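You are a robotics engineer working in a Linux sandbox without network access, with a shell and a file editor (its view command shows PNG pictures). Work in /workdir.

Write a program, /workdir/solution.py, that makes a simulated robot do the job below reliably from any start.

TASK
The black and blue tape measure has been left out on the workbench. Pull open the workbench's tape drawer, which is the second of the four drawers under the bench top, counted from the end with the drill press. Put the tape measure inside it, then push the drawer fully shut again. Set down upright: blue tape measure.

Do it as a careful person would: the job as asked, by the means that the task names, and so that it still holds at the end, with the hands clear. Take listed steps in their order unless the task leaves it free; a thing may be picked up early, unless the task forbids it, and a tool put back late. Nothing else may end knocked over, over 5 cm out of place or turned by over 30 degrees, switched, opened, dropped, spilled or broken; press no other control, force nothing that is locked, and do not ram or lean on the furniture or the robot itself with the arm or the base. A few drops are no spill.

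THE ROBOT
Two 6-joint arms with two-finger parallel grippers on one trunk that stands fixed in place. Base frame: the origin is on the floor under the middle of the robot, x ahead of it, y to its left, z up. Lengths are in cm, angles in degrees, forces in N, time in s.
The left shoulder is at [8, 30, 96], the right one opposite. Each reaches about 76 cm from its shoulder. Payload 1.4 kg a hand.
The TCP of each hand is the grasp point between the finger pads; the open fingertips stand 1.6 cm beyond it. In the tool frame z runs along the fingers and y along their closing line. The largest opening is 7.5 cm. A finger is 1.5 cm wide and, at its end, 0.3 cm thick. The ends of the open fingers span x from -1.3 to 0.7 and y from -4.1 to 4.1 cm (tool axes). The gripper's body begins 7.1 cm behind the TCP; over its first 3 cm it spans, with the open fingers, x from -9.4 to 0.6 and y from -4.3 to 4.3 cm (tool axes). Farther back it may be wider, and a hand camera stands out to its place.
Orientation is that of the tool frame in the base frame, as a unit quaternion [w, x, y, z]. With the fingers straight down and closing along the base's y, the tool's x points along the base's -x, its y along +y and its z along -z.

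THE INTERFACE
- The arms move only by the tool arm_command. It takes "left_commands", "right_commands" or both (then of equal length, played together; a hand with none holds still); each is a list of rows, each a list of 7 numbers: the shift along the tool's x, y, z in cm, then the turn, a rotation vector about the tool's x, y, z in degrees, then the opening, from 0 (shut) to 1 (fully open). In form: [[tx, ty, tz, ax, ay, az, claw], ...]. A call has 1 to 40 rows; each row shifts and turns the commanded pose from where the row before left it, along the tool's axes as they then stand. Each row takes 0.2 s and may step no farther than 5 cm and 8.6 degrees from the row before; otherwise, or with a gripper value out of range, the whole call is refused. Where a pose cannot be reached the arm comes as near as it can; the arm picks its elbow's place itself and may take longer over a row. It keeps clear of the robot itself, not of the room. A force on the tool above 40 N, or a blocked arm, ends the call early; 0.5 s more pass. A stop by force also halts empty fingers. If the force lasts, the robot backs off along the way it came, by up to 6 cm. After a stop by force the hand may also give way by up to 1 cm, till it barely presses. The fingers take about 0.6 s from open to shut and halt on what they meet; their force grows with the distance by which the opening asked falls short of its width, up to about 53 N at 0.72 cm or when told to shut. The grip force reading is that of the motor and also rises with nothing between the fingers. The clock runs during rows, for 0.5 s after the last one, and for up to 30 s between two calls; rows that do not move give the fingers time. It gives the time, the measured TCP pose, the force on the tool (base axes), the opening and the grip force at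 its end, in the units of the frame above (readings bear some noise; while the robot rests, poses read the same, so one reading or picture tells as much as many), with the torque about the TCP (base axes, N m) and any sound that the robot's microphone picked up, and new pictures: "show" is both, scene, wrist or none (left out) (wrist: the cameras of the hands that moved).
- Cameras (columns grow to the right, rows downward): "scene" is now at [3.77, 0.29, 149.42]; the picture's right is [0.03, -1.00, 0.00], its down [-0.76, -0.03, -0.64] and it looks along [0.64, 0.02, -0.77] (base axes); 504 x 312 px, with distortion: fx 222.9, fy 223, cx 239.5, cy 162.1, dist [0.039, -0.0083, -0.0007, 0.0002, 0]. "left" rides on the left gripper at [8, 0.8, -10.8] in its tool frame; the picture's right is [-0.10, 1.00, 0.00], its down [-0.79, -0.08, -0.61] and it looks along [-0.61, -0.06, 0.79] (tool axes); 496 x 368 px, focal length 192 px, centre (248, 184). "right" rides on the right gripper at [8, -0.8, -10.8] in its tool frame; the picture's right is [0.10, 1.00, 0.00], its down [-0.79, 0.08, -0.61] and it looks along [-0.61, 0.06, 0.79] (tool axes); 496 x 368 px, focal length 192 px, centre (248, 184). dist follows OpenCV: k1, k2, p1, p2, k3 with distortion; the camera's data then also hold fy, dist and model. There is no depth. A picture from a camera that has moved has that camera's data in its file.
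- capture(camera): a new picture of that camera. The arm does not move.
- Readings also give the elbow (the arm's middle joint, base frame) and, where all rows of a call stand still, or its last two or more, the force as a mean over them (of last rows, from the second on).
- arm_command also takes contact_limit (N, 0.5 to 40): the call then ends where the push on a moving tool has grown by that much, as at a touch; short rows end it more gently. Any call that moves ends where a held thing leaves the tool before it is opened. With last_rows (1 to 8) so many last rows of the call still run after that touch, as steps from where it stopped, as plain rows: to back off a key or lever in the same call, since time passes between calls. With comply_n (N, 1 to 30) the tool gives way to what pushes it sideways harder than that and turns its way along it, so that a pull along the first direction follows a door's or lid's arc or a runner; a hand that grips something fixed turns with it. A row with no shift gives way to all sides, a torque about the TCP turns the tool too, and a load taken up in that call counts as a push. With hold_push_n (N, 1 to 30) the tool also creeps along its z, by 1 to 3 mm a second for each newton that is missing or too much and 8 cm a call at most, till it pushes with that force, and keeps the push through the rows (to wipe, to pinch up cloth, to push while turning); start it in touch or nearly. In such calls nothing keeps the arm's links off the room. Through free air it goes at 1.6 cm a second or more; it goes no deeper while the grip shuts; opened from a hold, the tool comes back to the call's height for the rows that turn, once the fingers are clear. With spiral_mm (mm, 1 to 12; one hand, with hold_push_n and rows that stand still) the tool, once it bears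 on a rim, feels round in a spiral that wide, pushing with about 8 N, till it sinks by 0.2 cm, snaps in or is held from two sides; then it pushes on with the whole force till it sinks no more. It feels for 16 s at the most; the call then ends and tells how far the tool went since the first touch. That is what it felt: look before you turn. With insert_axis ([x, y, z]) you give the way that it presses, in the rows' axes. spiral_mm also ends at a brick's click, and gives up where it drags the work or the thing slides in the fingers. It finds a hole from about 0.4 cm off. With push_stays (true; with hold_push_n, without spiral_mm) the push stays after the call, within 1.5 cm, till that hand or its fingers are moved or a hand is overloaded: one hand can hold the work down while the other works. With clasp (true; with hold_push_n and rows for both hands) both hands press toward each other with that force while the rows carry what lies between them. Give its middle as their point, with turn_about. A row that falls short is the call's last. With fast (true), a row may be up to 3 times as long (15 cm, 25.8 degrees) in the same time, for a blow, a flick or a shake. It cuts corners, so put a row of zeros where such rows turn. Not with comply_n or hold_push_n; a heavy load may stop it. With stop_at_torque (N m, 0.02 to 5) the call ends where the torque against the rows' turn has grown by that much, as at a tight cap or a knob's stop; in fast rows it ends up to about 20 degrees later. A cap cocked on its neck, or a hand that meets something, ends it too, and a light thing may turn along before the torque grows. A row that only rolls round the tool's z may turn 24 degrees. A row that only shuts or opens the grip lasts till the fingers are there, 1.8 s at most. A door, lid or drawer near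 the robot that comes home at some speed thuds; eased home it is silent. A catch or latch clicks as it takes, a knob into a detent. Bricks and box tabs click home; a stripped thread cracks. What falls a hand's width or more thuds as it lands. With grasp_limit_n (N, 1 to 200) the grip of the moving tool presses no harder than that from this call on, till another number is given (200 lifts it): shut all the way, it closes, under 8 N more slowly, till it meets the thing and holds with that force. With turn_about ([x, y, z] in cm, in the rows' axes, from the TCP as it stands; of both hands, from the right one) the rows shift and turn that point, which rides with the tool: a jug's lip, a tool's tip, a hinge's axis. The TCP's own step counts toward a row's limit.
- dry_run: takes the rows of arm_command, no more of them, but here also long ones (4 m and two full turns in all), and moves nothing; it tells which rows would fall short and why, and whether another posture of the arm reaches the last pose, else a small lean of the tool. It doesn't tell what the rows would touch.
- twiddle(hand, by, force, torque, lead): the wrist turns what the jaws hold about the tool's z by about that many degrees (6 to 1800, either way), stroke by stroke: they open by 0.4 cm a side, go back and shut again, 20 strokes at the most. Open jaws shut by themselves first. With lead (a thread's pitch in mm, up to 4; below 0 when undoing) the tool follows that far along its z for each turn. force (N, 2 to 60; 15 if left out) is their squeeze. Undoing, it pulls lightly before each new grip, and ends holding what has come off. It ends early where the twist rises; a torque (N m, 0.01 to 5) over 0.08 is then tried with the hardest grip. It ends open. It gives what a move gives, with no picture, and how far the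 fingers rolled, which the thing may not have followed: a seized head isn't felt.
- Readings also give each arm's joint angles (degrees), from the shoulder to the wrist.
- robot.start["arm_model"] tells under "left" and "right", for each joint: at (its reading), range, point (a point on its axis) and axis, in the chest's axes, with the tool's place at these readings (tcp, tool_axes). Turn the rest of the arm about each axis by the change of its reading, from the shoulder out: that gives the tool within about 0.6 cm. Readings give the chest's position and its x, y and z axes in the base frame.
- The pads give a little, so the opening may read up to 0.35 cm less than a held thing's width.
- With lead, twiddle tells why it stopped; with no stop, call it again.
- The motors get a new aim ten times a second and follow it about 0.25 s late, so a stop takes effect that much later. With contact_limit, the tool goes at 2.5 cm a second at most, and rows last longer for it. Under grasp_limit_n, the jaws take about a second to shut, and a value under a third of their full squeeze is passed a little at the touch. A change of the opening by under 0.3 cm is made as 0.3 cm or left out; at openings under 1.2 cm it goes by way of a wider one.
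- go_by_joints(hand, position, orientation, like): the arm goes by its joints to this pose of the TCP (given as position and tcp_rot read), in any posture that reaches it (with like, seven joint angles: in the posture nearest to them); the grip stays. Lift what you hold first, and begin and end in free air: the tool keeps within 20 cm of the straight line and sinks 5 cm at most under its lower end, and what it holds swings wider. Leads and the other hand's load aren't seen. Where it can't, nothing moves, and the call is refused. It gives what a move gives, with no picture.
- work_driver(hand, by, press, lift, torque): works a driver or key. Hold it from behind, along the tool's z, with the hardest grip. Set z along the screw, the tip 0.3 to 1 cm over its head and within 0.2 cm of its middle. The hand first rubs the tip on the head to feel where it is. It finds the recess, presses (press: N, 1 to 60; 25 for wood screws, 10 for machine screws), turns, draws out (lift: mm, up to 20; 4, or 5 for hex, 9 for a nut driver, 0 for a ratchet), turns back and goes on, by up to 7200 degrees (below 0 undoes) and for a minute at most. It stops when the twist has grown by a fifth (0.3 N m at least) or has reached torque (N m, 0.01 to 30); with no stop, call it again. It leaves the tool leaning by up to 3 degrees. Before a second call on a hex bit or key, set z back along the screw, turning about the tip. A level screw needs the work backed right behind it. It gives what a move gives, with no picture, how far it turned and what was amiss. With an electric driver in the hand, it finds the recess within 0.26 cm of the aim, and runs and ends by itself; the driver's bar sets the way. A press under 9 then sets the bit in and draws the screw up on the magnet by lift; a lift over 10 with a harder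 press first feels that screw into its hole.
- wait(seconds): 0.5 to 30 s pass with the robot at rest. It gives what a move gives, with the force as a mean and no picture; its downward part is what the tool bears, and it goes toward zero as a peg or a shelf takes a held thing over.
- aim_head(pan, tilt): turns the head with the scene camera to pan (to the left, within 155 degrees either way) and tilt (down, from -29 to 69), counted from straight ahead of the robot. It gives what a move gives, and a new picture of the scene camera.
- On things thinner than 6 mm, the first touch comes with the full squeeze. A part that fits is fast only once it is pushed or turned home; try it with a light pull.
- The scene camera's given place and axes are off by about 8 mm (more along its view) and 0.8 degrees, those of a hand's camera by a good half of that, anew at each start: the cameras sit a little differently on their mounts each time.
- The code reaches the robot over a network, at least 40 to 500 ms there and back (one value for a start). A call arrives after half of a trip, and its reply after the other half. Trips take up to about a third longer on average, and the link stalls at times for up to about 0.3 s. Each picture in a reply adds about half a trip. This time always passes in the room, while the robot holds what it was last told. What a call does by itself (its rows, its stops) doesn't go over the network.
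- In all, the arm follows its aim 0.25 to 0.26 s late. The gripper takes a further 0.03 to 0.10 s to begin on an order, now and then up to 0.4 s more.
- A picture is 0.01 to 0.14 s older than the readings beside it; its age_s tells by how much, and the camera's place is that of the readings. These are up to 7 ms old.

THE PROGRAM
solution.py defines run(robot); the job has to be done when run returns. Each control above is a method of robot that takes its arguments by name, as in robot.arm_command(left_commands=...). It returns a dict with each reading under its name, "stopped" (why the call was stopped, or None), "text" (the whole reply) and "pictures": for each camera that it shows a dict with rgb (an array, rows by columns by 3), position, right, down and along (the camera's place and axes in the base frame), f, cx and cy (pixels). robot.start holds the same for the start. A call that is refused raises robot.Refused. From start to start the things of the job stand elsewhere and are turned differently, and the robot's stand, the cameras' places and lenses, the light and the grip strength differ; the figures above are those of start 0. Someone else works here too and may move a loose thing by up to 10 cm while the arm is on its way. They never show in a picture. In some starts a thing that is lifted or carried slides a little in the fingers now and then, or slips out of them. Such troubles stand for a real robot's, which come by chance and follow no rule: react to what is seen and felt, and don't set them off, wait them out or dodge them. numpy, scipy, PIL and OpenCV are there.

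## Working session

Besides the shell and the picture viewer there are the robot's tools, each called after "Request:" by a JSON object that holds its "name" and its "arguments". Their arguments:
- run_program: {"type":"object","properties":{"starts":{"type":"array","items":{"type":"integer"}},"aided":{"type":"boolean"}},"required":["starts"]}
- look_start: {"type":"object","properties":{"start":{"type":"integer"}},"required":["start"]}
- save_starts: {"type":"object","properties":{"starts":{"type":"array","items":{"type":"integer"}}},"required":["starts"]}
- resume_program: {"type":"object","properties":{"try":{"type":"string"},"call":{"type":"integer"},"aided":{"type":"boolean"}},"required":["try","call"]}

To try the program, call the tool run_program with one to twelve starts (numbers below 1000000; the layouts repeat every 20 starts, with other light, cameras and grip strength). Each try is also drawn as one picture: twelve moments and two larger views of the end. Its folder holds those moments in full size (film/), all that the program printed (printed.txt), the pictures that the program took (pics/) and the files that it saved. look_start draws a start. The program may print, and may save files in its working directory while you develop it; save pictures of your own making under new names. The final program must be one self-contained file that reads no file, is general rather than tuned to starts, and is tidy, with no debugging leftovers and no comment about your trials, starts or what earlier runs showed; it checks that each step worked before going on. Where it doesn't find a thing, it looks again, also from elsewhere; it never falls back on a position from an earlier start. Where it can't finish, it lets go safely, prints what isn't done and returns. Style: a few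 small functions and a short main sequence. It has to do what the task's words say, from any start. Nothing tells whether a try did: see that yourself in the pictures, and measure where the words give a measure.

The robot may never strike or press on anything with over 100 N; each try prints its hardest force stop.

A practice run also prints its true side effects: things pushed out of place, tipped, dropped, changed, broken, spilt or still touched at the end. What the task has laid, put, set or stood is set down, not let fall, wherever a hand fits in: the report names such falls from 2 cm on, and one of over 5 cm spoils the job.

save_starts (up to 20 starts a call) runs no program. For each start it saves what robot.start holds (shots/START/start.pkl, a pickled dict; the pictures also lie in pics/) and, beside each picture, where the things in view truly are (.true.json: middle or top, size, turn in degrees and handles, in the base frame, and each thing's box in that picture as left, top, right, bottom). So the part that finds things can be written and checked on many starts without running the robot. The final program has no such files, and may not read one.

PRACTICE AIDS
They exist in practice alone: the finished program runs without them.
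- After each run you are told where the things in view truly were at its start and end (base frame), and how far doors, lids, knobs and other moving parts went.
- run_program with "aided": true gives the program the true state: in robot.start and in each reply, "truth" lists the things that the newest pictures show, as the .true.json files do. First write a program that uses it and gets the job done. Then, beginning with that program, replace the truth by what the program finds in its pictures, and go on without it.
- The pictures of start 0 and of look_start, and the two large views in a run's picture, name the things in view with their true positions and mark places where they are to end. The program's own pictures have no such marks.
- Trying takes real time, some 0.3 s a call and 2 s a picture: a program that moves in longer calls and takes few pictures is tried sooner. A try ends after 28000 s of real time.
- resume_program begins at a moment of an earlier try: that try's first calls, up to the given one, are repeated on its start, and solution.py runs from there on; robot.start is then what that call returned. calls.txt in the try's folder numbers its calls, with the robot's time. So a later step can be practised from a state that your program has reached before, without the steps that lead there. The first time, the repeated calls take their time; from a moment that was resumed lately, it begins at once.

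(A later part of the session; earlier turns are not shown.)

View /workdir/viz/sheet0.png

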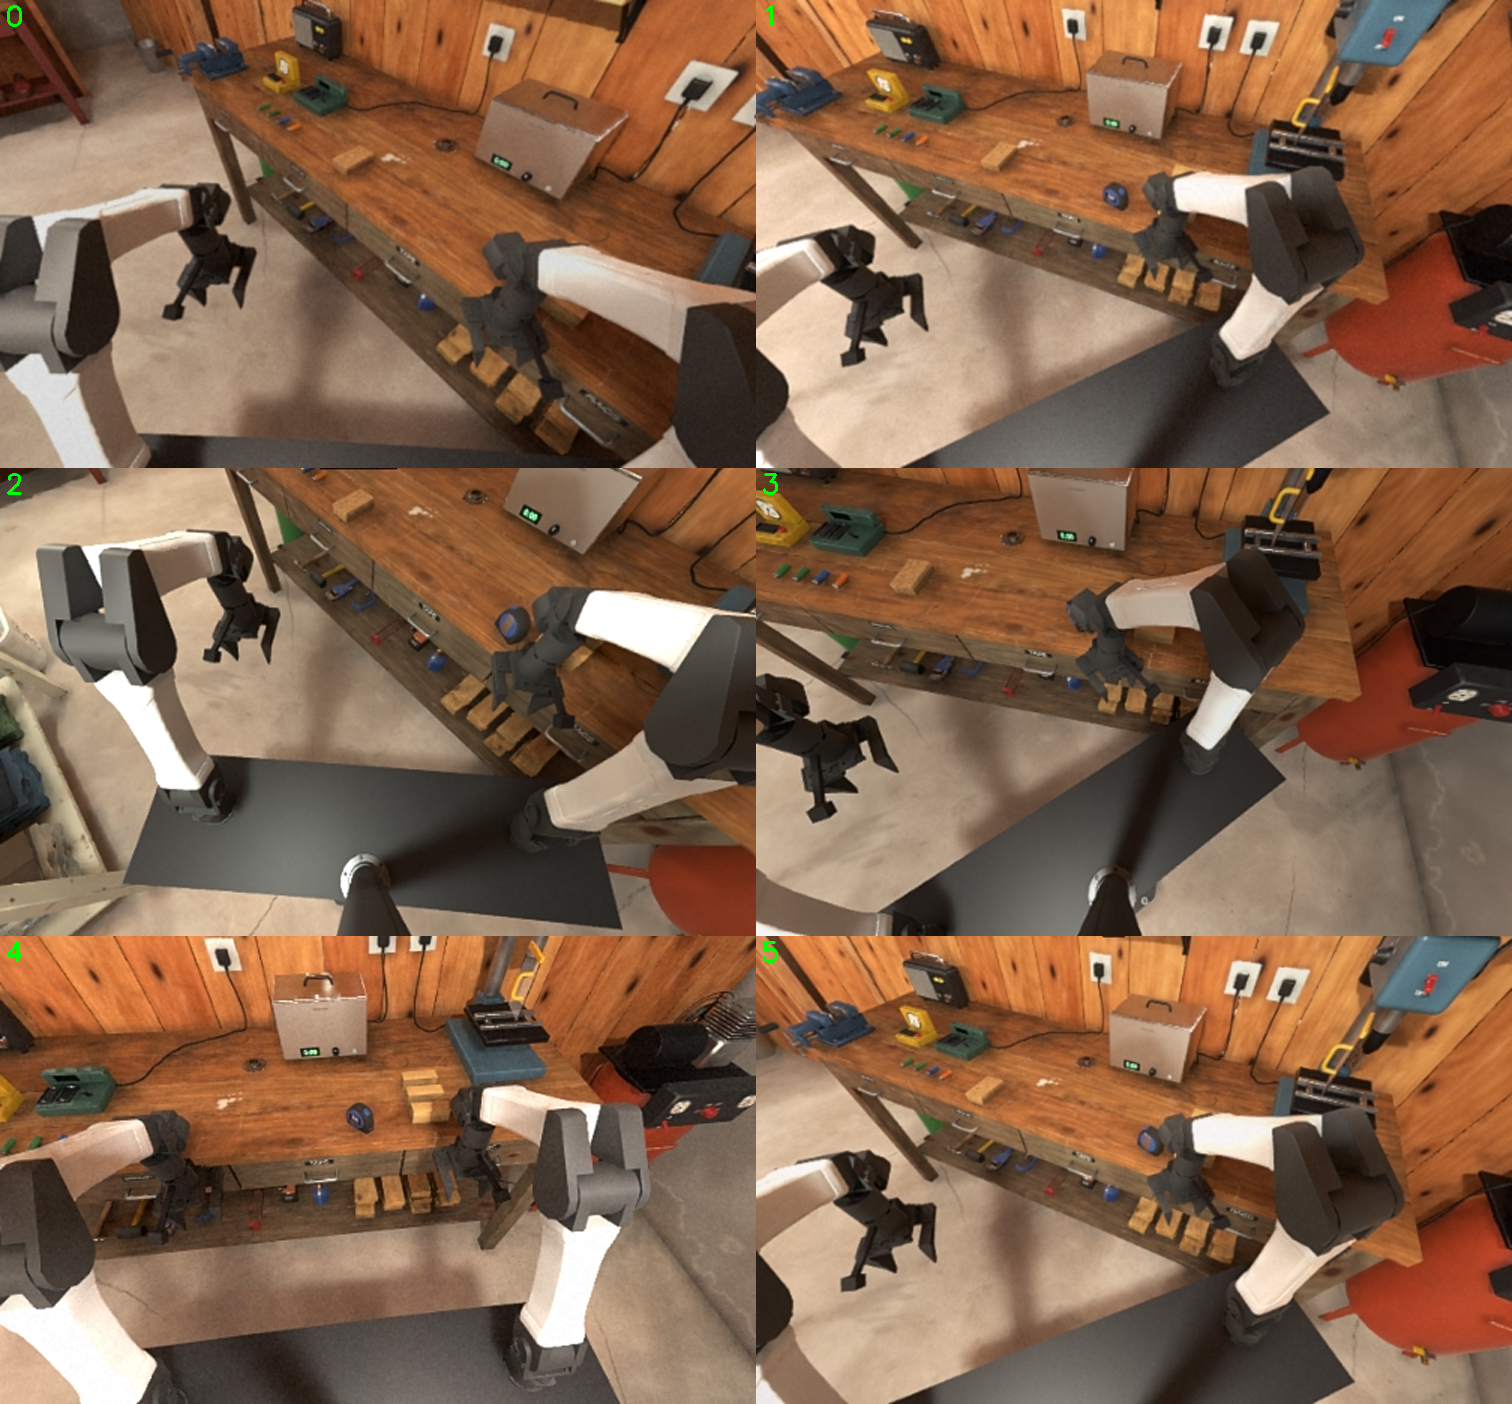

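View /workdir/viz/sheet1.png

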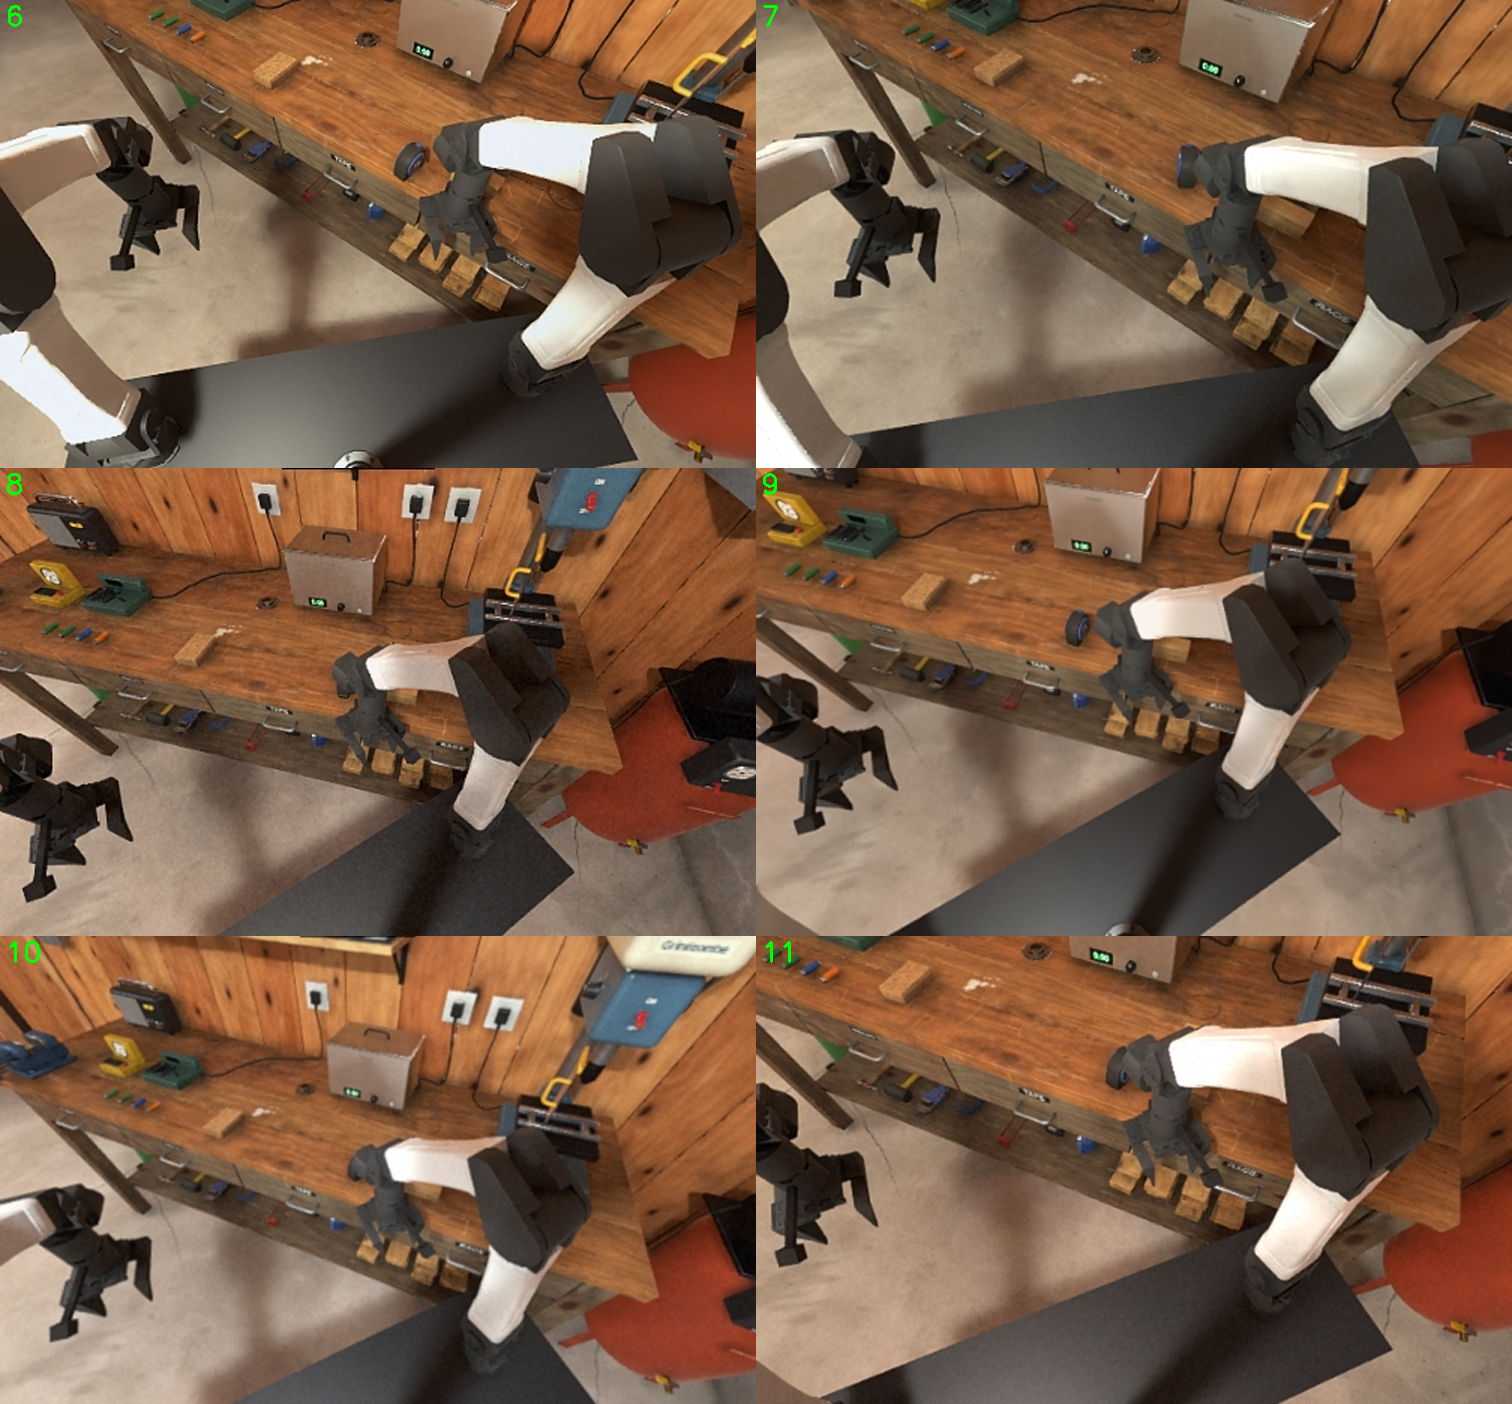

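View /workdir/viz/sheet2.png

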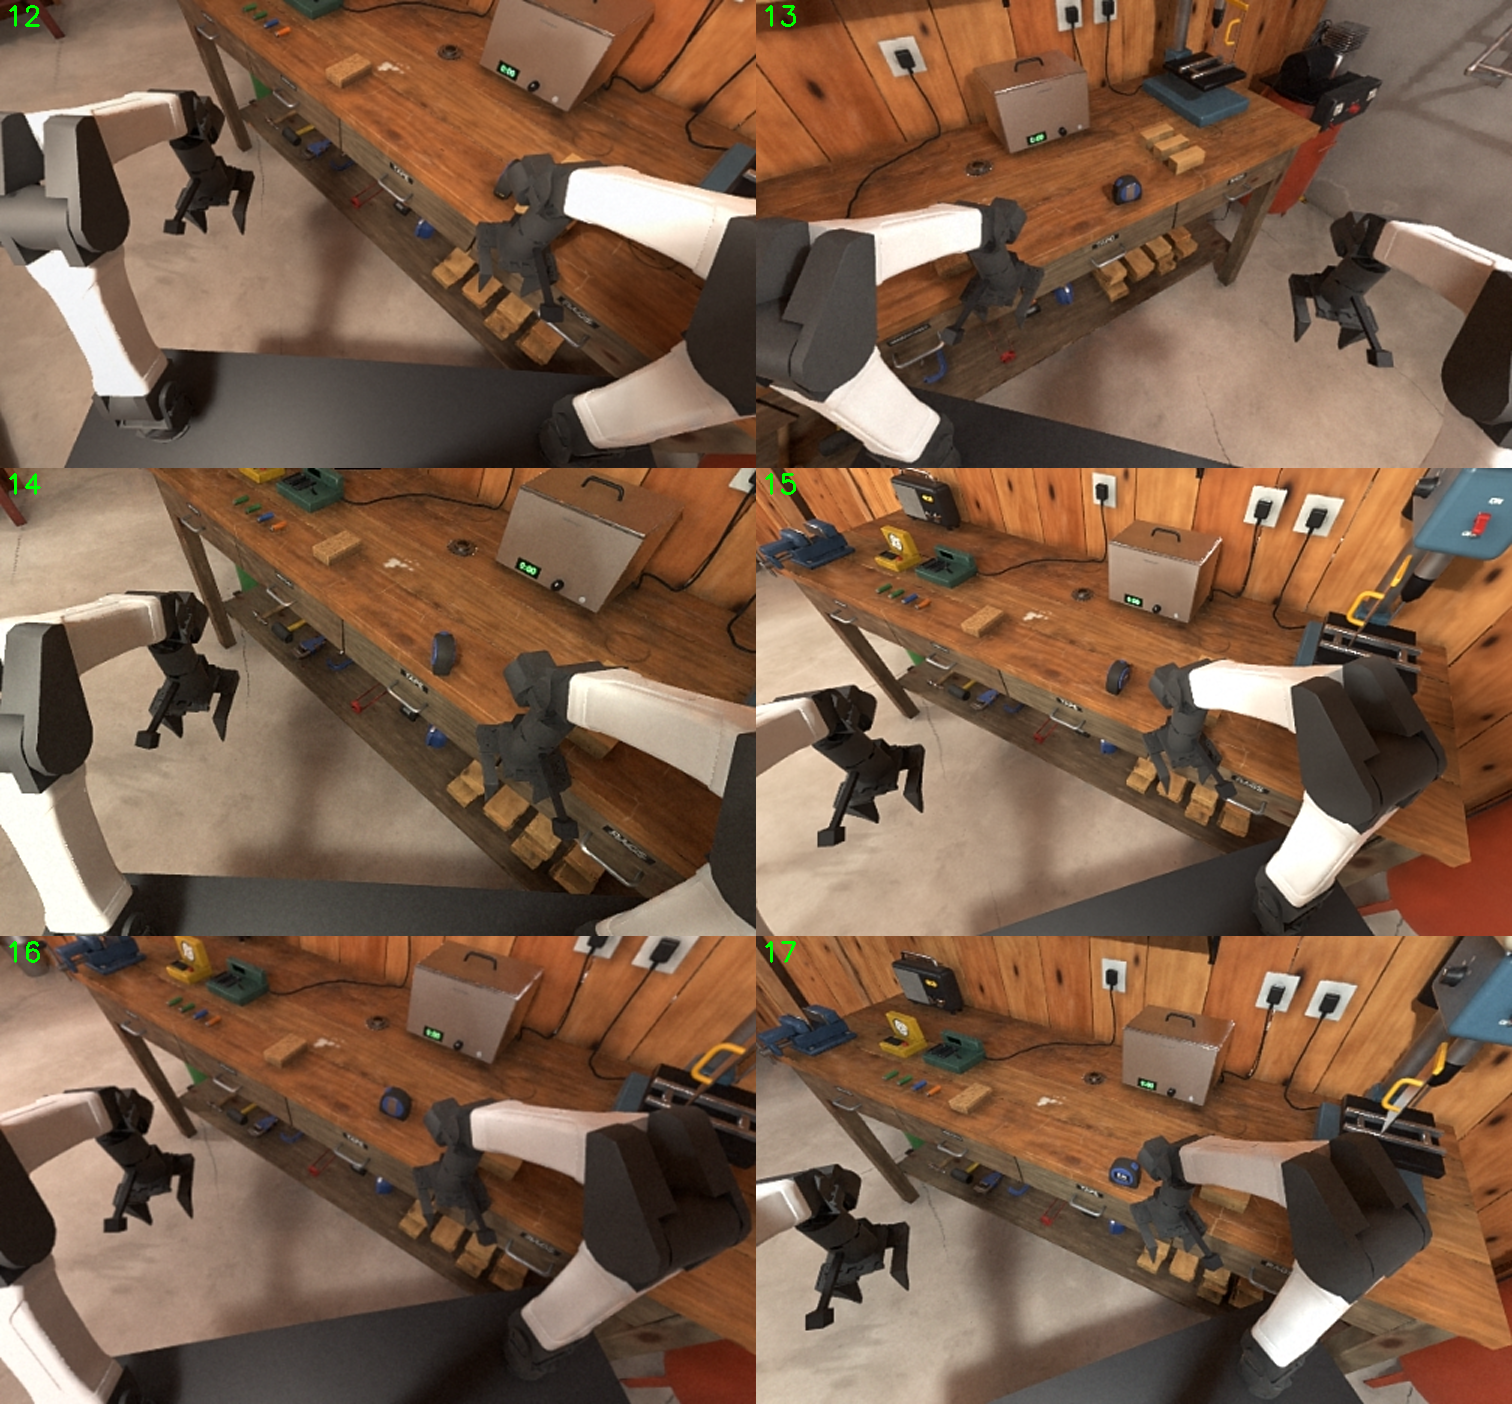

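```bash
cd /workdir; cat > dev/tab.py <<'E'
import pickle,numpy as np,json,glob
for s in range(20):
    d=pickle.load(open(f'shots/{s}/start.pkl','rb'))
    T={}
    for c in ['scene','left','right']:
        for t in json.load(open(f'shots/{s}/pics/000_{c}.true.json'))['things']:
            T[(t['name'],tuple(t['centre']))]=t
    print(s,'L',d['left_position'],'R',d['right_position'],d['head pan, tilt'], d['pictures']['scene']['rgb'].shape, d['pictures']['scene']['f'],d['pictures']['left']['f'])
    for k,t in T.items():
        if 'drawer' in t['name']: print('    ',t['name'],t['centre'],t['handles'],t['axis'],'ang %.0f'%np.degrees(np.arctan2(-t['axis'][1],-t['axis'][0])),t['shut_open'],t['now'])
        else: print('    ',t['name'],t['centre'],t.get('size'),t.get('yaw'),t.get('tilt'))
E
python3 dev/tab.py
```

```text
0 L [39.61, 29.89, 88.69] R [29.95, -24.45, 88.46] [2.0, 49.9] (312, 504, 3) 222.9 191.5
     tape drawer [71.9, -23.5, 77.7] [[56.1, -7.7, 79.0]] [-0.71, 0.71, 0.0] ang -45 [0.0, 33.0] 0.0
     tape measure [51.4, -29.0, 93.3] [7.2, 3.2, 6.7] -180.0 1
     pine block [41.4, -37.1, 91.9] [10.0, 3.8, 3.8] -135.0 0
     pine block [46.3, -42.1, 91.9] [10.0, 3.8, 3.8] -135.0 0
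     pine block [51.3, -47.0, 91.9] [10.0, 3.8, 3.8] -135.0 0
     rag drawer [38.3, -57.0, 77.7] [[22.5, -41.3, 79.0]] [-0.71, 0.71, 0.0] ang -45 [0.0, 33.0] 0.0
1 L [39.77, 29.74, 88.43] R [30.29, -30.0, 88.41] [-22.8, 53.6] (312, 504, 3) 188.8 191.5
     tape drawer [75.4, -27.0, 77.7] [[59.6, -11.2, 79.0]] [-0.71, 0.71, 0.0] ang -45 [0.0, 33.0] 0.0
     tape measure [55.5, -26.6, 93.3] [7.2, 3.2, 6.7] -154.0 1
     pine block [44.9, -40.7, 91.9] [10.0, 3.8, 3.8] -135.0 0
     pine block [49.9, -45.6, 91.9] [10.0, 3.8, 3.8] -135.0 0
     pine block [54.8, -50.6, 91.9] [10.0, 3.8, 3.8] -135.0 0
     rag drawer [41.8, -60.6, 77.7] [[26.1, -44.8, 79.0]] [-0.71, 0.71, 0.0] ang -45 [0.0, 33.0] 0.0
2 L [39.78, 30.08, 88.57] R [30.86, -30.07, 88.46] [4.6, 65.4] (312, 504, 3) 192.8 191.5
     tape drawer [75.4, -27.0, 77.7] [[59.6, -11.2, 79.0]] [-0.71, 0.71, 0.0] ang -45 [0.0, 33.0] 0.0
     tape measure [49.9, -30.3, 93.3] [7.2, 3.2, 6.7] 23.0 1
     pine block [44.9, -40.7, 91.9] [10.0, 3.8, 3.8] -135.0 0
     pine block [49.9, -45.6, 91.9] [10.0, 3.8, 3.8] -135.0 0
     pine block [54.8, -50.6, 91.9] [10.0, 3.8, 3.8] -135.0 0
     rag drawer [41.8, -60.6, 77.7] [[26.1, -44.8, 79.0]] [-0.71, 0.71, 0.0] ang -45 [0.0, 33.0] 0.0
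3 L [39.67, 29.99, 88.62] R [29.72, -24.54, 88.46] [-33.6, 63.3] (312, 504, 3) 189.8 191.5
     tape drawer [68.4, -27.0, 77.7] [[52.6, -11.2, 79.0]] [-0.71, 0.71, 0.0] ang -45 [0.0, 33.0] 0.0
     tape measure [52.7, -26.5, 93.3] [7.2, 3.2, 6.7] 176.0 1
     pine block [37.8, -40.7, 91.9] [10.0, 3.8, 3.8] -135.0 0
     pine block [42.8, -45.6, 91.9] [10.0, 3.8, 3.8] -135.0 0
     pine block [47.7, -50.6, 91.9] [10.0, 3.8, 3.8] -135.0 0
     rag drawer [34.8, -60.6, 77.7] [[19.0, -44.8, 79.0]] [-0.71, 0.71, 0.0] ang -45 [0.0, 33.0] 0.0
4 L [39.4, 29.99, 89.08] R [39.92, -29.96, 88.46] [-5.7, 53.7] (312, 504, 3) 206.5 191.5
     tape drawer [77.4, 4.3, 77.7] [[55.1, 4.3, 79.0]] [-1.0, 0.0, 0.0] ang -0 [0.0, 33.0] 0.0
     tape measure [64.4, -7.9, 93.3] [7.2, 3.2, 6.7] -138.0 1
     pine block [65.5, -27.0, 91.9] [10.0, 3.8, 3.8] -90.0 0
     sanding block [63.1, 43.0, 91.5] [11.0, 6.2, 3.0] -180.0 0
     pine block [72.5, -27.0, 91.9] [10.0, 3.8, 3.8] -90.0 0
     pine block [79.5, -27.0, 91.9] [10.0, 3.8, 3.8] -90.0 0
     rag drawer [77.4, -43.2, 77.7] [[55.1, -43.2, 79.0]] [-1.0, 0.0, 0.0] ang -0 [0.0, 33.0] 0.0
     rechargeable battery [65.5, 62.0, 90.7] [5.0, 1.4, 1.4] -180.0 0
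5 L [39.82, 29.77, 88.51] R [30.34, -30.0, 88.42] [-19.3, 52.5] (312, 504, 3) 189.7 191.5
     tape drawer [75.4, -27.0, 77.7] [[59.6, -11.2, 79.0]] [-0.71, 0.71, 0.0] ang -45 [0.0, 33.0] 0.0
     tape measure [52.4, -30.9, 93.3] [7.2, 3.2, 6.7] 26.0 1
     pine block [44.9, -40.7, 91.9] [10.0, 3.8, 3.8] -135.0 0
     pine block [49.9, -45.6, 91.9] [10.0, 3.8, 3.8] -135.0 0
     pine block [54.8, -50.6, 91.9] [10.0, 3.8, 3.8] -135.0 0
     rag drawer [41.8, -60.6, 77.7] [[26.1, -44.8, 79.0]] [-0.71, 0.71, 0.0] ang -45 [0.0, 33.0] 0.0
6 L [39.69, 30.07, 88.47] R [29.96, -24.57, 88.45] [-8.4, 61.3] (312, 504, 3) 216.3 191.5
     tape drawer [75.4, -19.9, 77.7] [[59.6, -4.1, 79.0]] [-0.71, 0.71, 0.0] ang -45 [0.0, 33.0] 0.0
     tape measure [51.0, -20.2, 93.3] [7.2, 3.2, 6.7] -54.0 1
     pine block [44.9, -33.6, 91.9] [10.0, 3.8, 3.8] -135.0 0
     pine block [49.9, -38.5, 91.9] [10.0, 3.8, 3.8] -135.0 0
     pine block [54.8, -43.5, 91.9] [10.0, 3.8, 3.8] -135.0 0
     rag drawer [41.8, -53.5, 77.7] [[26.1, -37.7, 79.0]] [-0.71, 0.71, 0.0] ang -45 [0.0, 33.0] 0.0
     chuck guard [39.6, -58.0, 117.5] None None None
7 L [39.83, 29.98, 88.42] R [29.9, -24.55, 88.42] [-7.9, 56.6] (312, 504, 3) 256.6 191.5
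     tape drawer [71.9, -23.5, 77.7] [[56.1, -7.7, 79.0]] [-0.71, 0.71, 0.0] ang -45 [0.0, 33.0] 0.0
     tape measure [54.9, -22.9, 93.3] [7.2, 3.2, 6.7] -12.0 1
     pine block [41.4, -37.1, 91.9] [10.0, 3.8, 3.8] -135.0 0
     pine block [46.3, -42.1, 91.9] [10.0, 3.8, 3.8] -135.0 0
     pine block [51.3, -47.0, 91.9] [10.0, 3.8, 3.8] -135.0 0
     rag drawer [38.3, -57.0, 77.7] [[22.5, -41.3, 79.0]] [-0.71, 0.71, 0.0] ang -45 [0.0, 33.0] 0.0
8 L [39.7, 30.27, 88.58] R [29.93, -24.48, 88.45] [-30.9, 52.6] (312, 504, 3) 199.5 191.5
     tape drawer [71.9, -23.5, 77.7] [[56.1, -7.7, 79.0]] [-0.71, 0.71, 0.0] ang -45 [0.0, 33.0] 0.0
     tape measure [50.4, -27.4, 93.3] [7.2, 3.2, 6.7] 136.0 1
     pine block [41.4, -37.1, 91.9] [10.0, 3.8, 3.8] -135.0 0
     pine block [46.3, -42.1, 91.9] [10.0, 3.8, 3.8] -135.0 0
     pine block [51.3, -47.0, 91.9] [10.0, 3.8, 3.8] -135.0 0
     rag drawer [38.3, -57.0, 77.7] [[22.5, -41.3, 79.0]] [-0.71, 0.71, 0.0] ang -45 [0.0, 33.0] 0.0
9 L [39.96, 30.11, 88.53] R [30.04, -24.35, 88.45] [-28.7, 58.7] (312, 504, 3) 209.6 191.5
     tape drawer [71.9, -23.5, 77.7] [[56.1, -7.7, 79.0]] [-0.71, 0.71, 0.0] ang -45 [0.0, 33.0] 0.0
     tape measure [56.3, -21.2, 93.3] [7.2, 3.2, 6.7] -52.0 1
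     pine block [41.4, -37.1, 91.9] [10.0, 3.8, 3.8] -135.0 0
     pine block [46.3, -42.1, 91.9] [10.0, 3.8, 3.8] -135.0 0
     pine block [51.3, -47.0, 91.9] [10.0, 3.8, 3.8] -135.0 0
     rag drawer [38.3, -57.0, 77.7] [[22.5, -41.3, 79.0]] [-0.71, 0.71, 0.0] ang -45 [0.0, 33.0] 0.0
10 L [39.88, 29.94, 88.47] R [30.14, -24.61, 88.48] [-22.9, 49.1] (312, 504, 3) 194.2 191.5
     tape drawer [71.9, -23.5, 77.7] [[56.1, -7.7, 79.0]] [-0.71, 0.71, 0.0] ang -45 [0.0, 33.0] 0.0
     tape measure [52.7, -25.5, 93.3] [7.2, 3.2, 6.7] -71.0 1
     pine block [41.4, -37.1, 91.9] [10.0, 3.8, 3.8] -135.0 0
     pine block [46.3, -42.1, 91.9] [10.0, 3.8, 3.8] -135.0 0
     pine block [51.3, -47.0, 91.9] [10.0, 3.8, 3.8] -135.0 0
     rag drawer [38.3, -57.0, 77.7] [[22.5, -41.3, 79.0]] [-0.71, 0.71, 0.0] ang -45 [0.0, 33.0] 0.0
11 L [39.75, 30.27, 88.53] R [30.02, -24.58, 88.46] [-21.7, 61.1] (312, 504, 3) 253.7 191.5
     tape drawer [75.4, -19.9, 77.7] [[59.6, -4.1, 79.0]] [-0.71, 0.71, 0.0] ang -45 [0.0, 33.0] 0.0
     tape measure [53.5, -24.3, 93.3] [7.2, 3.2, 6.7] -59.0 1
     pine block [44.9, -33.6, 91.9] [10.0, 3.8, 3.8] -135.0 0
     pine block [49.9, -38.5, 91.9] [10.0, 3.8, 3.8] -135.0 0
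     pine block [54.8, -43.5, 91.9] [10.0, 3.8, 3.8] -135.0 0
     rag drawer [41.8, -53.5, 77.7] [[26.1, -37.7, 79.0]] [-0.71, 0.71, 0.0] ang -45 [0.0, 33.0] 0.0
12 L [39.85, 30.3, 88.58] R [29.97, -24.69, 88.41] [2.8, 59.3] (312, 504, 3) 228.2 191.5
     tape drawer [75.4, -19.9, 77.7] [[59.6, -4.1, 79.0]] [-0.71, 0.71, 0.0] ang -45 [0.0, 33.0] 0.0
     tape measure [52.7, -28.2, 93.3] [7.2, 3.2, 6.7] 142.0 1
     pine block [44.9, -33.6, 91.9] [10.0, 3.8, 3.8] -135.0 0
     pine block [49.9, -38.5, 91.9] [10.0, 3.8, 3.8] -135.0 0
     pine block [54.8, -43.5, 91.9] [10.0, 3.8, 3.8] -135.0 0
     rag drawer [41.8, -53.5, 77.7] [[26.1, -37.7, 79.0]] [-0.71, 0.71, 0.0] ang -45 [0.0, 33.0] 0.0
13 L [30.43, 30.02, 88.62] R [39.76, -30.11, 88.42] [11.6, 48.1] (312, 504, 3) 226.4 191.5
     tape drawer [73.0, 29.5, 77.7] [[57.2, 13.7, 79.0]] [-0.71, -0.71, 0.0] ang 45 [0.0, 33.0] 0.0
     tape measure [69.0, 12.6, 93.3] [7.2, 3.2, 6.7] 124.0 1
     sanding block [41.7, 46.7, 91.5] [11.0, 6.2, 3.0] -135.0 0
     wrench drawer [39.4, 63.1, 77.7] [[23.6, 47.3, 79.0]] [-0.71, -0.71, 0.0] ang 45 [0.0, 33.0] 0.0
14 L [39.68, 29.95, 88.49] R [29.85, -24.47, 88.45] [2.3, 52.9] (312, 504, 3) 263.1 191.5
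     tape drawer [71.9, -23.5, 77.7] [[56.1, -7.7, 79.0]] [-0.71, 0.71, 0.0] ang -45 [0.0, 33.0] 0.0
     tape measure [57.3, -14.2, 93.3] [7.2, 3.2, 6.7] 0.0 1
     pine block [41.4, -37.1, 91.9] [10.0, 3.8, 3.8] -135.0 0
     pine block [46.3, -42.1, 91.9] [10.0, 3.8, 3.8] -135.0 0
     pine block [51.3, -47.0, 91.9] [10.0, 3.8, 3.8] -135.0 0
     rag drawer [38.3, -57.0, 77.7] [[22.5, -41.3, 79.0]] [-0.71, 0.71, 0.0] ang -45 [0.0, 33.0] 0.0
15 L [39.77, 29.81, 88.58] R [30.07, -24.43, 88.47] [-15.7, 50.4] (312, 504, 3) 217.3 191.5
     tape drawer [75.4, -19.9, 77.7] [[59.6, -4.1, 79.0]] [-0.71, 0.71, 0.0] ang -45 [0.0, 33.0] 0.0
     tape measure [58.7, -19.1, 93.3] [7.2, 3.2, 6.7] -45.0 1
     pine block [44.9, -33.6, 91.9] [10.0, 3.8, 3.8] -135.0 0
     pine block [49.9, -38.5, 91.9] [10.0, 3.8, 3.8] -135.0 0
     pine block [54.8, -43.5, 91.9] [10.0, 3.8, 3.8] -135.0 0
     rag drawer [41.8, -53.5, 77.7] [[26.1, -37.7, 79.0]] [-0.71, 0.71, 0.0] ang -45 [0.0, 33.0] 0.0
16 L [39.87, 30.1, 88.46] R [29.94, -24.52, 88.4] [-9.2, 55.5] (312, 504, 3) 223.7 191.5
     tape drawer [71.9, -23.5, 77.7] [[56.1, -7.7, 79.0]] [-0.71, 0.71, 0.0] ang -45 [0.0, 33.0] 0.0
     tape measure [59.8, -19.9, 93.3] [7.2, 3.2, 6.7] 50.0 1
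     pine block [41.4, -37.1, 91.9] [10.0, 3.8, 3.8] -135.0 0
     pine block [46.3, -42.1, 91.9] [10.0, 3.8, 3.8] -135.0 0
     pine block [51.3, -47.0, 91.9] [10.0, 3.8, 3.8] -135.0 0
     rag drawer [38.3, -57.0, 77.7] [[22.5, -41.3, 79.0]] [-0.71, 0.71, 0.0] ang -45 [0.0, 33.0] 0.0
17 L [39.68, 30.28, 88.53] R [29.95, -24.45, 88.47] [-18.3, 48.9] (312, 504, 3) 212.8 191.5
     tape drawer [68.4, -27.0, 77.7] [[52.6, -11.2, 79.0]] [-0.71, 0.71, 0.0] ang -45 [0.0, 33.0] 0.0
     tape measure [49.8, -21.3, 93.3] [7.2, 3.2, 6.7] -129.0 1
     pine block [37.8, -40.7, 91.9] [10.0, 3.8, 3.8] -135.0 0
     pine block [42.8, -45.6, 91.9] [10.0, 3.8, 3.8] -135.0 0
     pine block [47.7, -50.6, 91.9] [10.0, 3.8, 3.8] -135.0 0
     rag drawer [34.8, -60.6, 77.7] [[19.0, -44.8, 79.0]] [-0.71, 0.71, 0.0] ang -45 [0.0, 33.0] 0.0
18 L [39.79, 30.0, 88.54] R [30.67, -30.03, 88.43] [-26.8, 55.4] (312, 504, 3) 194.8 191.5
     tape drawer [71.9, -30.5, 77.7] [[56.1, -14.7, 79.0]] [-0.71, 0.71, 0.0] ang -45 [0.0, 33.0] 0.0
     tape measure [51.5, -31.8, 93.3] [7.2, 3.2, 6.7] -48.0 1
     pine block [41.4, -44.2, 91.9] [10.0, 3.8, 3.8] -135.0 0
     pine block [46.3, -49.1, 91.9] [10.0, 3.8, 3.8] -135.0 0
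     pine block [51.3, -54.1, 91.9] [10.0, 3.8, 3.8] -135.0 0
     rag drawer [38.3, -64.1, 77.7] [[22.5, -48.3, 79.0]] [-0.71, 0.71, 0.0] ang -45 [0.0, 33.0] 0.0
19 L [39.33, 30.25, 88.84] R [29.87, -24.61, 88.42] [-3.6, 45.9] (312, 504, 3) 223.1 191.5
     tape drawer [75.4, -19.9, 77.7] [[59.6, -4.1, 79.0]] [-0.71, 0.71, 0.0] ang -45 [0.0, 33.0] 0.0
     tape measure [50.2, -22.2, 93.3] [7.2, 3.2, 6.7] -55.0 1
     pine block [44.9, -33.6, 91.9] [10.0, 3.8, 3.8] -135.0 0
     pine block [49.9, -38.5, 91.9] [10.0, 3.8, 3.8] -135.0 0
     pine block [54.8, -43.5, 91.9] [10.0, 3.8, 3.8] -135.0 0
     rag drawer [41.8, -53.5, 77.7] [[26.1, -37.7, 79.0]] [-0.71, 0.71, 0.0] ang -45 [0.0, 33.0] 0.0
```

```bash
cd /workdir; cat > dev/kin.py <<'E'
import numpy as np
from scipy.spatial.transform import Rotation as Rot
def unit(v):
    v=np.asarray(v,float); return v/np.linalg.norm(v)
def rotm(axis,deg):
    x,y,z=axis; a=np.radians(deg); c,s=np.cos(a),np.sin(a); C=1-c
    return np.array([[c+x*x*C,x*y*C-z*s,x*z*C+y*s],[y*x*C+z*s,c+y*y*C,y*z*C-x*s],[z*x*C-y*s,z*y*C+x*s,c+z*z*C]])
def qmat(q): return Rot.from_quat([q[1],q[2],q[3],q[0]]).as_matrix()
def rvec(R): return np.degrees(Rot.from_matrix(R).as_rotvec())
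J=[0,1,3,4,5,6]
class Kin:
    def __init__(s,start,side):
        m=start['arm_model'][side]; c=np.array(start['chest position'])
        s.at=np.array(m['at'])[J]; s.rng=np.array(m['range'])[J]; s.pt=np.array(m['point'])[J]+c
        s.ax=np.array([unit(m['axis'][j]) for j in J]); s.tcp=np.array(m['tcp'])+c
        s.R=Rot.from_matrix(np.array(m['tool_axes']).T).as_matrix()
    def fk(s,q):
        R=np.eye(3);t=np.zeros(3);P=[];A=[]
        for i in range(6):
            P.append(R@s.pt[i]+t);A.append(R@s.ax[i])
            r=rotm(s.ax[i],q[i]-s.at[i]); t=t+R@(s.pt[i]-r@s.pt[i]); R=R@r
        return R@s.tcp+t,R@s.R,np.array(P),np.array(A)
    def ik(s,p,R,q0=None,n=60):
        q=np.array(s.at if q0 is None else q0,float)
        for _ in range(n):
            t,r,P,A=s.fk(q); e=np.r_[p-t,20*np.radians(rvec(R@r.T))]
            if np.linalg.norm(e)<0.02: break
            Jm=np.vstack([np.cross(A,t-P).T,20*A.T])
            d=np.degrees(Jm.T@np.linalg.solve(Jm@Jm.T+1.0*np.eye(6),e))
            d*=min(1,20/max(abs(d).max(),1e-9))
            q=np.clip(q+d,s.rng[:,0],s.rng[:,1])
        return q,np.linalg.norm(e)
    def margin(s,q): return np.minimum(q-s.rng[:,0],s.rng[:,1]-q)
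def frame(z,y):
    z=unit(z); y=unit(np.array(y,float)-z*np.dot(y,z)); return np.column_stack([np.cross(y,z),y,z])
def hdir(a): return np.array([np.cos(np.radians(a)),np.sin(np.radians(a)),0])
UP=np.array([0,0,1.])
def truth(s):
    import json
    T={}
    for c in ['scene','left','right']:
        for t in json.load(open(f'/workdir/shots/{s}/pics/000_{c}.true.json'))['things']: T[t['name']]=t
    return T
E
cat > dev/reach.py <<'E'
import pickle,sys; sys.path.insert(0,'dev')
from kin import *
for s in range(20):
    st=pickle.load(open(f'shots/{s}/start.pkl','rb')); T=truth(s); t=T['tape measure']
    out=[]
    for side in ['left','right']:
        k=Kin(st,side); ok=[]
        for flip in (0,180):
          a=t['yaw']+flip
          for tilt in range(-30,90,5):
            z=hdir(a)*np.sin(np.radians(tilt))-UP*np.cos(np.radians(tilt)); R=frame(z,hdir(a+90))
            q,e=k.ik(np.array(t['centre'])+[0,0,1],R)
            if e<0.1 and q[2]>22 and k.margin(q).min()>4: ok.append((int((a+180)%360-180),tilt))
        for a in sorted(set(o[0] for o in ok)): out.append((side[0],a,min(o[1] for o in ok if o[0]==a),max(o[1] for o in ok if o[0]==a)))
    print(s,out)
seen=set()
for s in range(20):
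    st=pickle.load(open(f'shots/{s}/start.pkl','rb')); d=truth(s)['tape drawer']; h=np.array(d['handles'][0]); n=unit(d['axis'])
    if tuple(h) in seen: continue
    seen.add(tuple(h)); print('start',s,h)
    for side in ['left','right']:
        k=Kin(st,side)
        for sg in (1,-1):
            res=[]
            for pitch in (0,15,30,45,60,75):
                z=-n*np.cos(np.radians(pitch))-UP*np.sin(np.radians(pitch)); x=sg*np.cross(UP,n); R=frame(z,np.cross(z,x))
                good=[]
                for pull in range(-0,34,3):
                    q,e=k.ik(h+n*pull,R)
                    if e<0.1 and q[2]>15 and k.margin(q).min()>3: good.append(pull)
                res.append(f'{pitch}:{min(good)}-{max(good)}' if good else f'{pitch}:-')
            print('   ',side,sg,res)
E
python3 dev/reach.py
```

```text
0 [('r', 0, 10, 85)]
1 [('r', 26, 15, 85)]
2 [('r', 23, 5, 85)]
3 [('r', -4, 10, 85)]
4 [('r', 42, 45, 85)]
5 [('r', 26, 10, 85)]
6 [('l', -54, 55, 85), ('r', -54, 10, 80), ('r', 126, -30, 0)]
7 [('l', -12, 80, 85), ('r', -12, 15, 85)]
8 [('l', -44, 70, 85), ('r', -44, 5, 85)]
9 [('l', -52, 65, 85), ('r', -52, 30, 85), ('r', 128, -30, -15)]
10 [('l', -71, 75, 85), ('r', -71, 20, 70), ('r', 109, -30, -5)]
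11 [('l', -59, 70, 85), ('r', -59, 20, 85), ('r', 121, -30, -5)]
12 [('l', -38, 80, 85), ('r', -38, 10, 85)]
13 [('l', -56, 60, 85)]
14 [('l', 0, 70, 85), ('r', 0, 25, 85)]
15 [('l', -45, 70, 85), ('r', -45, 35, 85)]
16 [('r', 50, 30, 85)]
17 [('r', 51, 10, 85)]
18 [('r', -48, 10, 85)]
19 [('l', -55, 60, 85), ('r', -55, 5, 85), ('r', 125, -30, 5)]
start 0 [56.1 -7.7 79. ]
    left 1 ['0:0-3', '15:0-15', '30:0-33', '45:0-33', '60:0-33', '75:6-33']
    left -1 ['0:0-0', '15:0-12', '30:0-27', '45:0-33', '60:0-33', '75:3-33']
    right 1 ['0:-', '15:-', '30:-', '45:-', '60:-', '75:-']
    right -1 ['0:-', '15:-', '30:-', '45:-', '60:-', '75:-']
start 1 [ 59.6 -11.2  79. ]
    left 1 ['0:0-9', '15:0-21', '30:0-33', '45:0-33', '60:6-33', '75:12-33']
    left -1 ['0:0-6', '15:0-18', '30:0-30', '45:0-33', '60:3-33', '75:9-33']
    right 1 ['0:0-3', '15:0-3', '30:-', '45:-', '60:-', '75:-']
    right -1 ['0:0-3', '15:-', '30:-', '45:-', '60:-', '75:-']
start 3 [ 52.6 -11.2  79. ]
    left 1 ['0:0-3', '15:0-12', '30:0-27', '45:0-33', '60:0-33', '75:6-33']
    left -1 ['0:0-0', '15:0-12', '30:0-24', '45:0-33', '60:0-33', '75:3-33']
    right 1 ['0:-', '15:0-6', '30:0-12', '45:0-18', '60:0-24', '75:0-27']
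    right -1 ['0:-', '15:-', '30:-', '45:-', '60:-', '75:-']
start 4 [55.1  4.3 79. ]
    left 1 ['0:-', '15:0-12', '30:0-9', '45:0-3', '60:0-0', '75:0-0']
    left -1 ['0:0-0', '15:0-33', '30:0-33', '45:0-33', '60:0-33', '75:0-33']
    right 1 ['0:0-12', '15:0-33', '30:0-33', '45:0-33', '60:0-33', '75:9-33']
    right -1 ['0:0-0', '15:0-15', '30:0-0', '45:-', '60:-', '75:-']
start 6 [59.6 -4.1 79. ]
    left 1 ['0:0-6', '15:0-18', '30:0-33', '45:0-33', '60:0-33', '75:6-33']
    left -1 ['0:0-3', '15:0-12', '30:0-30', '45:0-33', '60:0-33', '75:6-33']
    right 1 ['0:-', '15:-', '30:-', '45:-', '60:-', '75:-']
    right -1 ['0:-', '15:-', '30:-', '45:-', '60:-', '75:-']
start 13 [57.2 13.7 79. ]
    left 1 ['0:0-3', '15:-', '30:-', '45:-', '60:-', '75:-']
    left -1 ['0:0-3', '15:0-9', '30:0-15', '45:0-18', '60:0-24', '75:9-27']
    right 1 ['0:0-6', '15:0-18', '30:0-30', '45:0-33', '60:3-33', '75:9-33']
    right -1 ['0:0-6', '15:0-18', '30:0-33', '45:0-33', '60:3-33', '75:9-33']
start 18 [ 56.1 -14.7  79. ]
    left 1 ['0:0-6', '15:0-18', '30:0-33', '45:0-33', '60:3-33', '75:9-33']
    left -1 ['0:0-6', '15:0-18', '30:0-30', '45:0-33', '60:3-33', '75:9-33']
    right 1 ['0:0-3', '15:0-12', '30:0-18', '45:0-21', '60:0-27', '75:3-33']
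    right -1 ['0:-', '15:-', '30:-', '45:-', '60:-', '75:-']
```

```bash
cd /workdir; cat > dev/mv.py <<'E'
from kin import *
import pickle
class Arm:
    def __init__(s,robot,side,box):
        s.robot=robot; s.side=side; s.kin=Kin(robot.start,side) if 'arm_model' in robot.start else Kin(pickle.load(open('/workdir/shots/0/start.pkl','rb')),side); s.box=box; s.claw=min(1,robot.start[side+'_opening']/7.5)
    @property
    def r(s): return s.box['r']
    def pose(s): return np.array(s.r[s.side+'_position'],float),qmat(s.r[s.side+'_tcp_rot'])
    def rows(s,p0,R0,p,R,step=3.0,ang=7.0):
        w=rvec(R0.T@R); n=int(max(1,np.ceil(np.linalg.norm(p-p0)/step),np.ceil(np.linalg.norm(w)/ang)))
        dR=Rot.from_rotvec(np.radians(w/n)).as_matrix(); out=[]; Rc=R0
        for i in range(n):
            out.append([*map(float,Rc.T@(p-p0)/n),*map(float,w/n),s.claw]); Rc=Rc@dR
        return out
    def send(s,rows,**k):
        for i in range(0,len(rows),40):
            s.box['r']=s.robot.arm_command(**{s.side+'_commands':rows[i:i+40]},**k)
            if s.r['stopped']: print('STOP',s.r['stopped']); break
        return s.r
    def go(s,p,R=None,step=3.0,**k):
        p0,R0=s.pose(); R=R0 if R is None else R; p=np.array(p,float)
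        s.send(s.rows(p0,R0,p,R,step),**k); p1,R1=s.pose()
        print(s.side,'go',p.round(1),'err',(p1-p).round(2),rvec(R1@R.T).round(1),'F',s.r[s.side+'_contact_force'],'open',s.r[s.side+'_opening'],'t',s.r['time_s'])
        return s.r
    def grip(s,c,**k):
        s.claw=c; s.send([[0,0,0,0,0,0,c]]*2,**k); print('grip',s.r[s.side+'_opening'],s.r[s.side+'_grasp_force'],s.r[s.side+'_contact_force'])
def tilted(a,tilt): 
    return frame(hdir(a)*np.sin(np.radians(tilt))-UP*np.cos(np.radians(tilt)),hdir(a+90))
E
cat > solution.py <<'E'
import sys; sys.path.insert(0,'/workdir/dev')
from mv import *
def run(robot):
    box={'r':robot.start}; L=Arm(robot,'left',box); Rr=Arm(robot,'right',box)
    T={t['name']:t for t in robot.start['truth']['things']} if isinstance(robot.start['truth'],dict) else {t['name']:t for t in robot.start['truth']}
    h=np.array(T['tape drawer']['handles'][0]); n=unit(T['tape drawer']['axis']); tp=np.array(T['tape measure']['centre'])
    p,R=Rr.pose()
    Rr.go(p+[0,0,16])
    for i in range(2):
        r=Rr.send([[0,0,0,0,0,0,1]]); print(r['right_position'])
    print(r['text'])
    Rr.go([32,-30,112],tilted(0,30),show='wrist')
    Rr.go(tp+[-8,0,9],tilted(0,40),show='wrist')
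    Rr.go([30,-40,112],tilted(-20,20))
    Rr.go([20,-50,112],tilted(-55,20))
    box['r']=robot.aim_head(pan=-25,tilt=52); print(box['r']['text'])
    a=np.degrees(np.arctan2(-n[1],-n[0]))
    L.go(h+n*16+UP*10,tilted(a,45),show='both')
    L.go(h+n*10+UP*2,tilted(a,60),show='wrist')
    z=-n*np.cos(np.radians(40))-UP*np.sin(np.radians(40))
    x=np.cross(UP,n); R=frame(z,np.cross(z,x))
    L.go(h-z*14,R,show='wrist')
    L.go(h-z*7,R,show='both')
    r=robot.capture(camera='left'); print(r.keys(), r['text'])
    print(robot.dry_run(left_commands=[[0,0,40,0,0,0,1]]))
E
```

```text
(no output)
```

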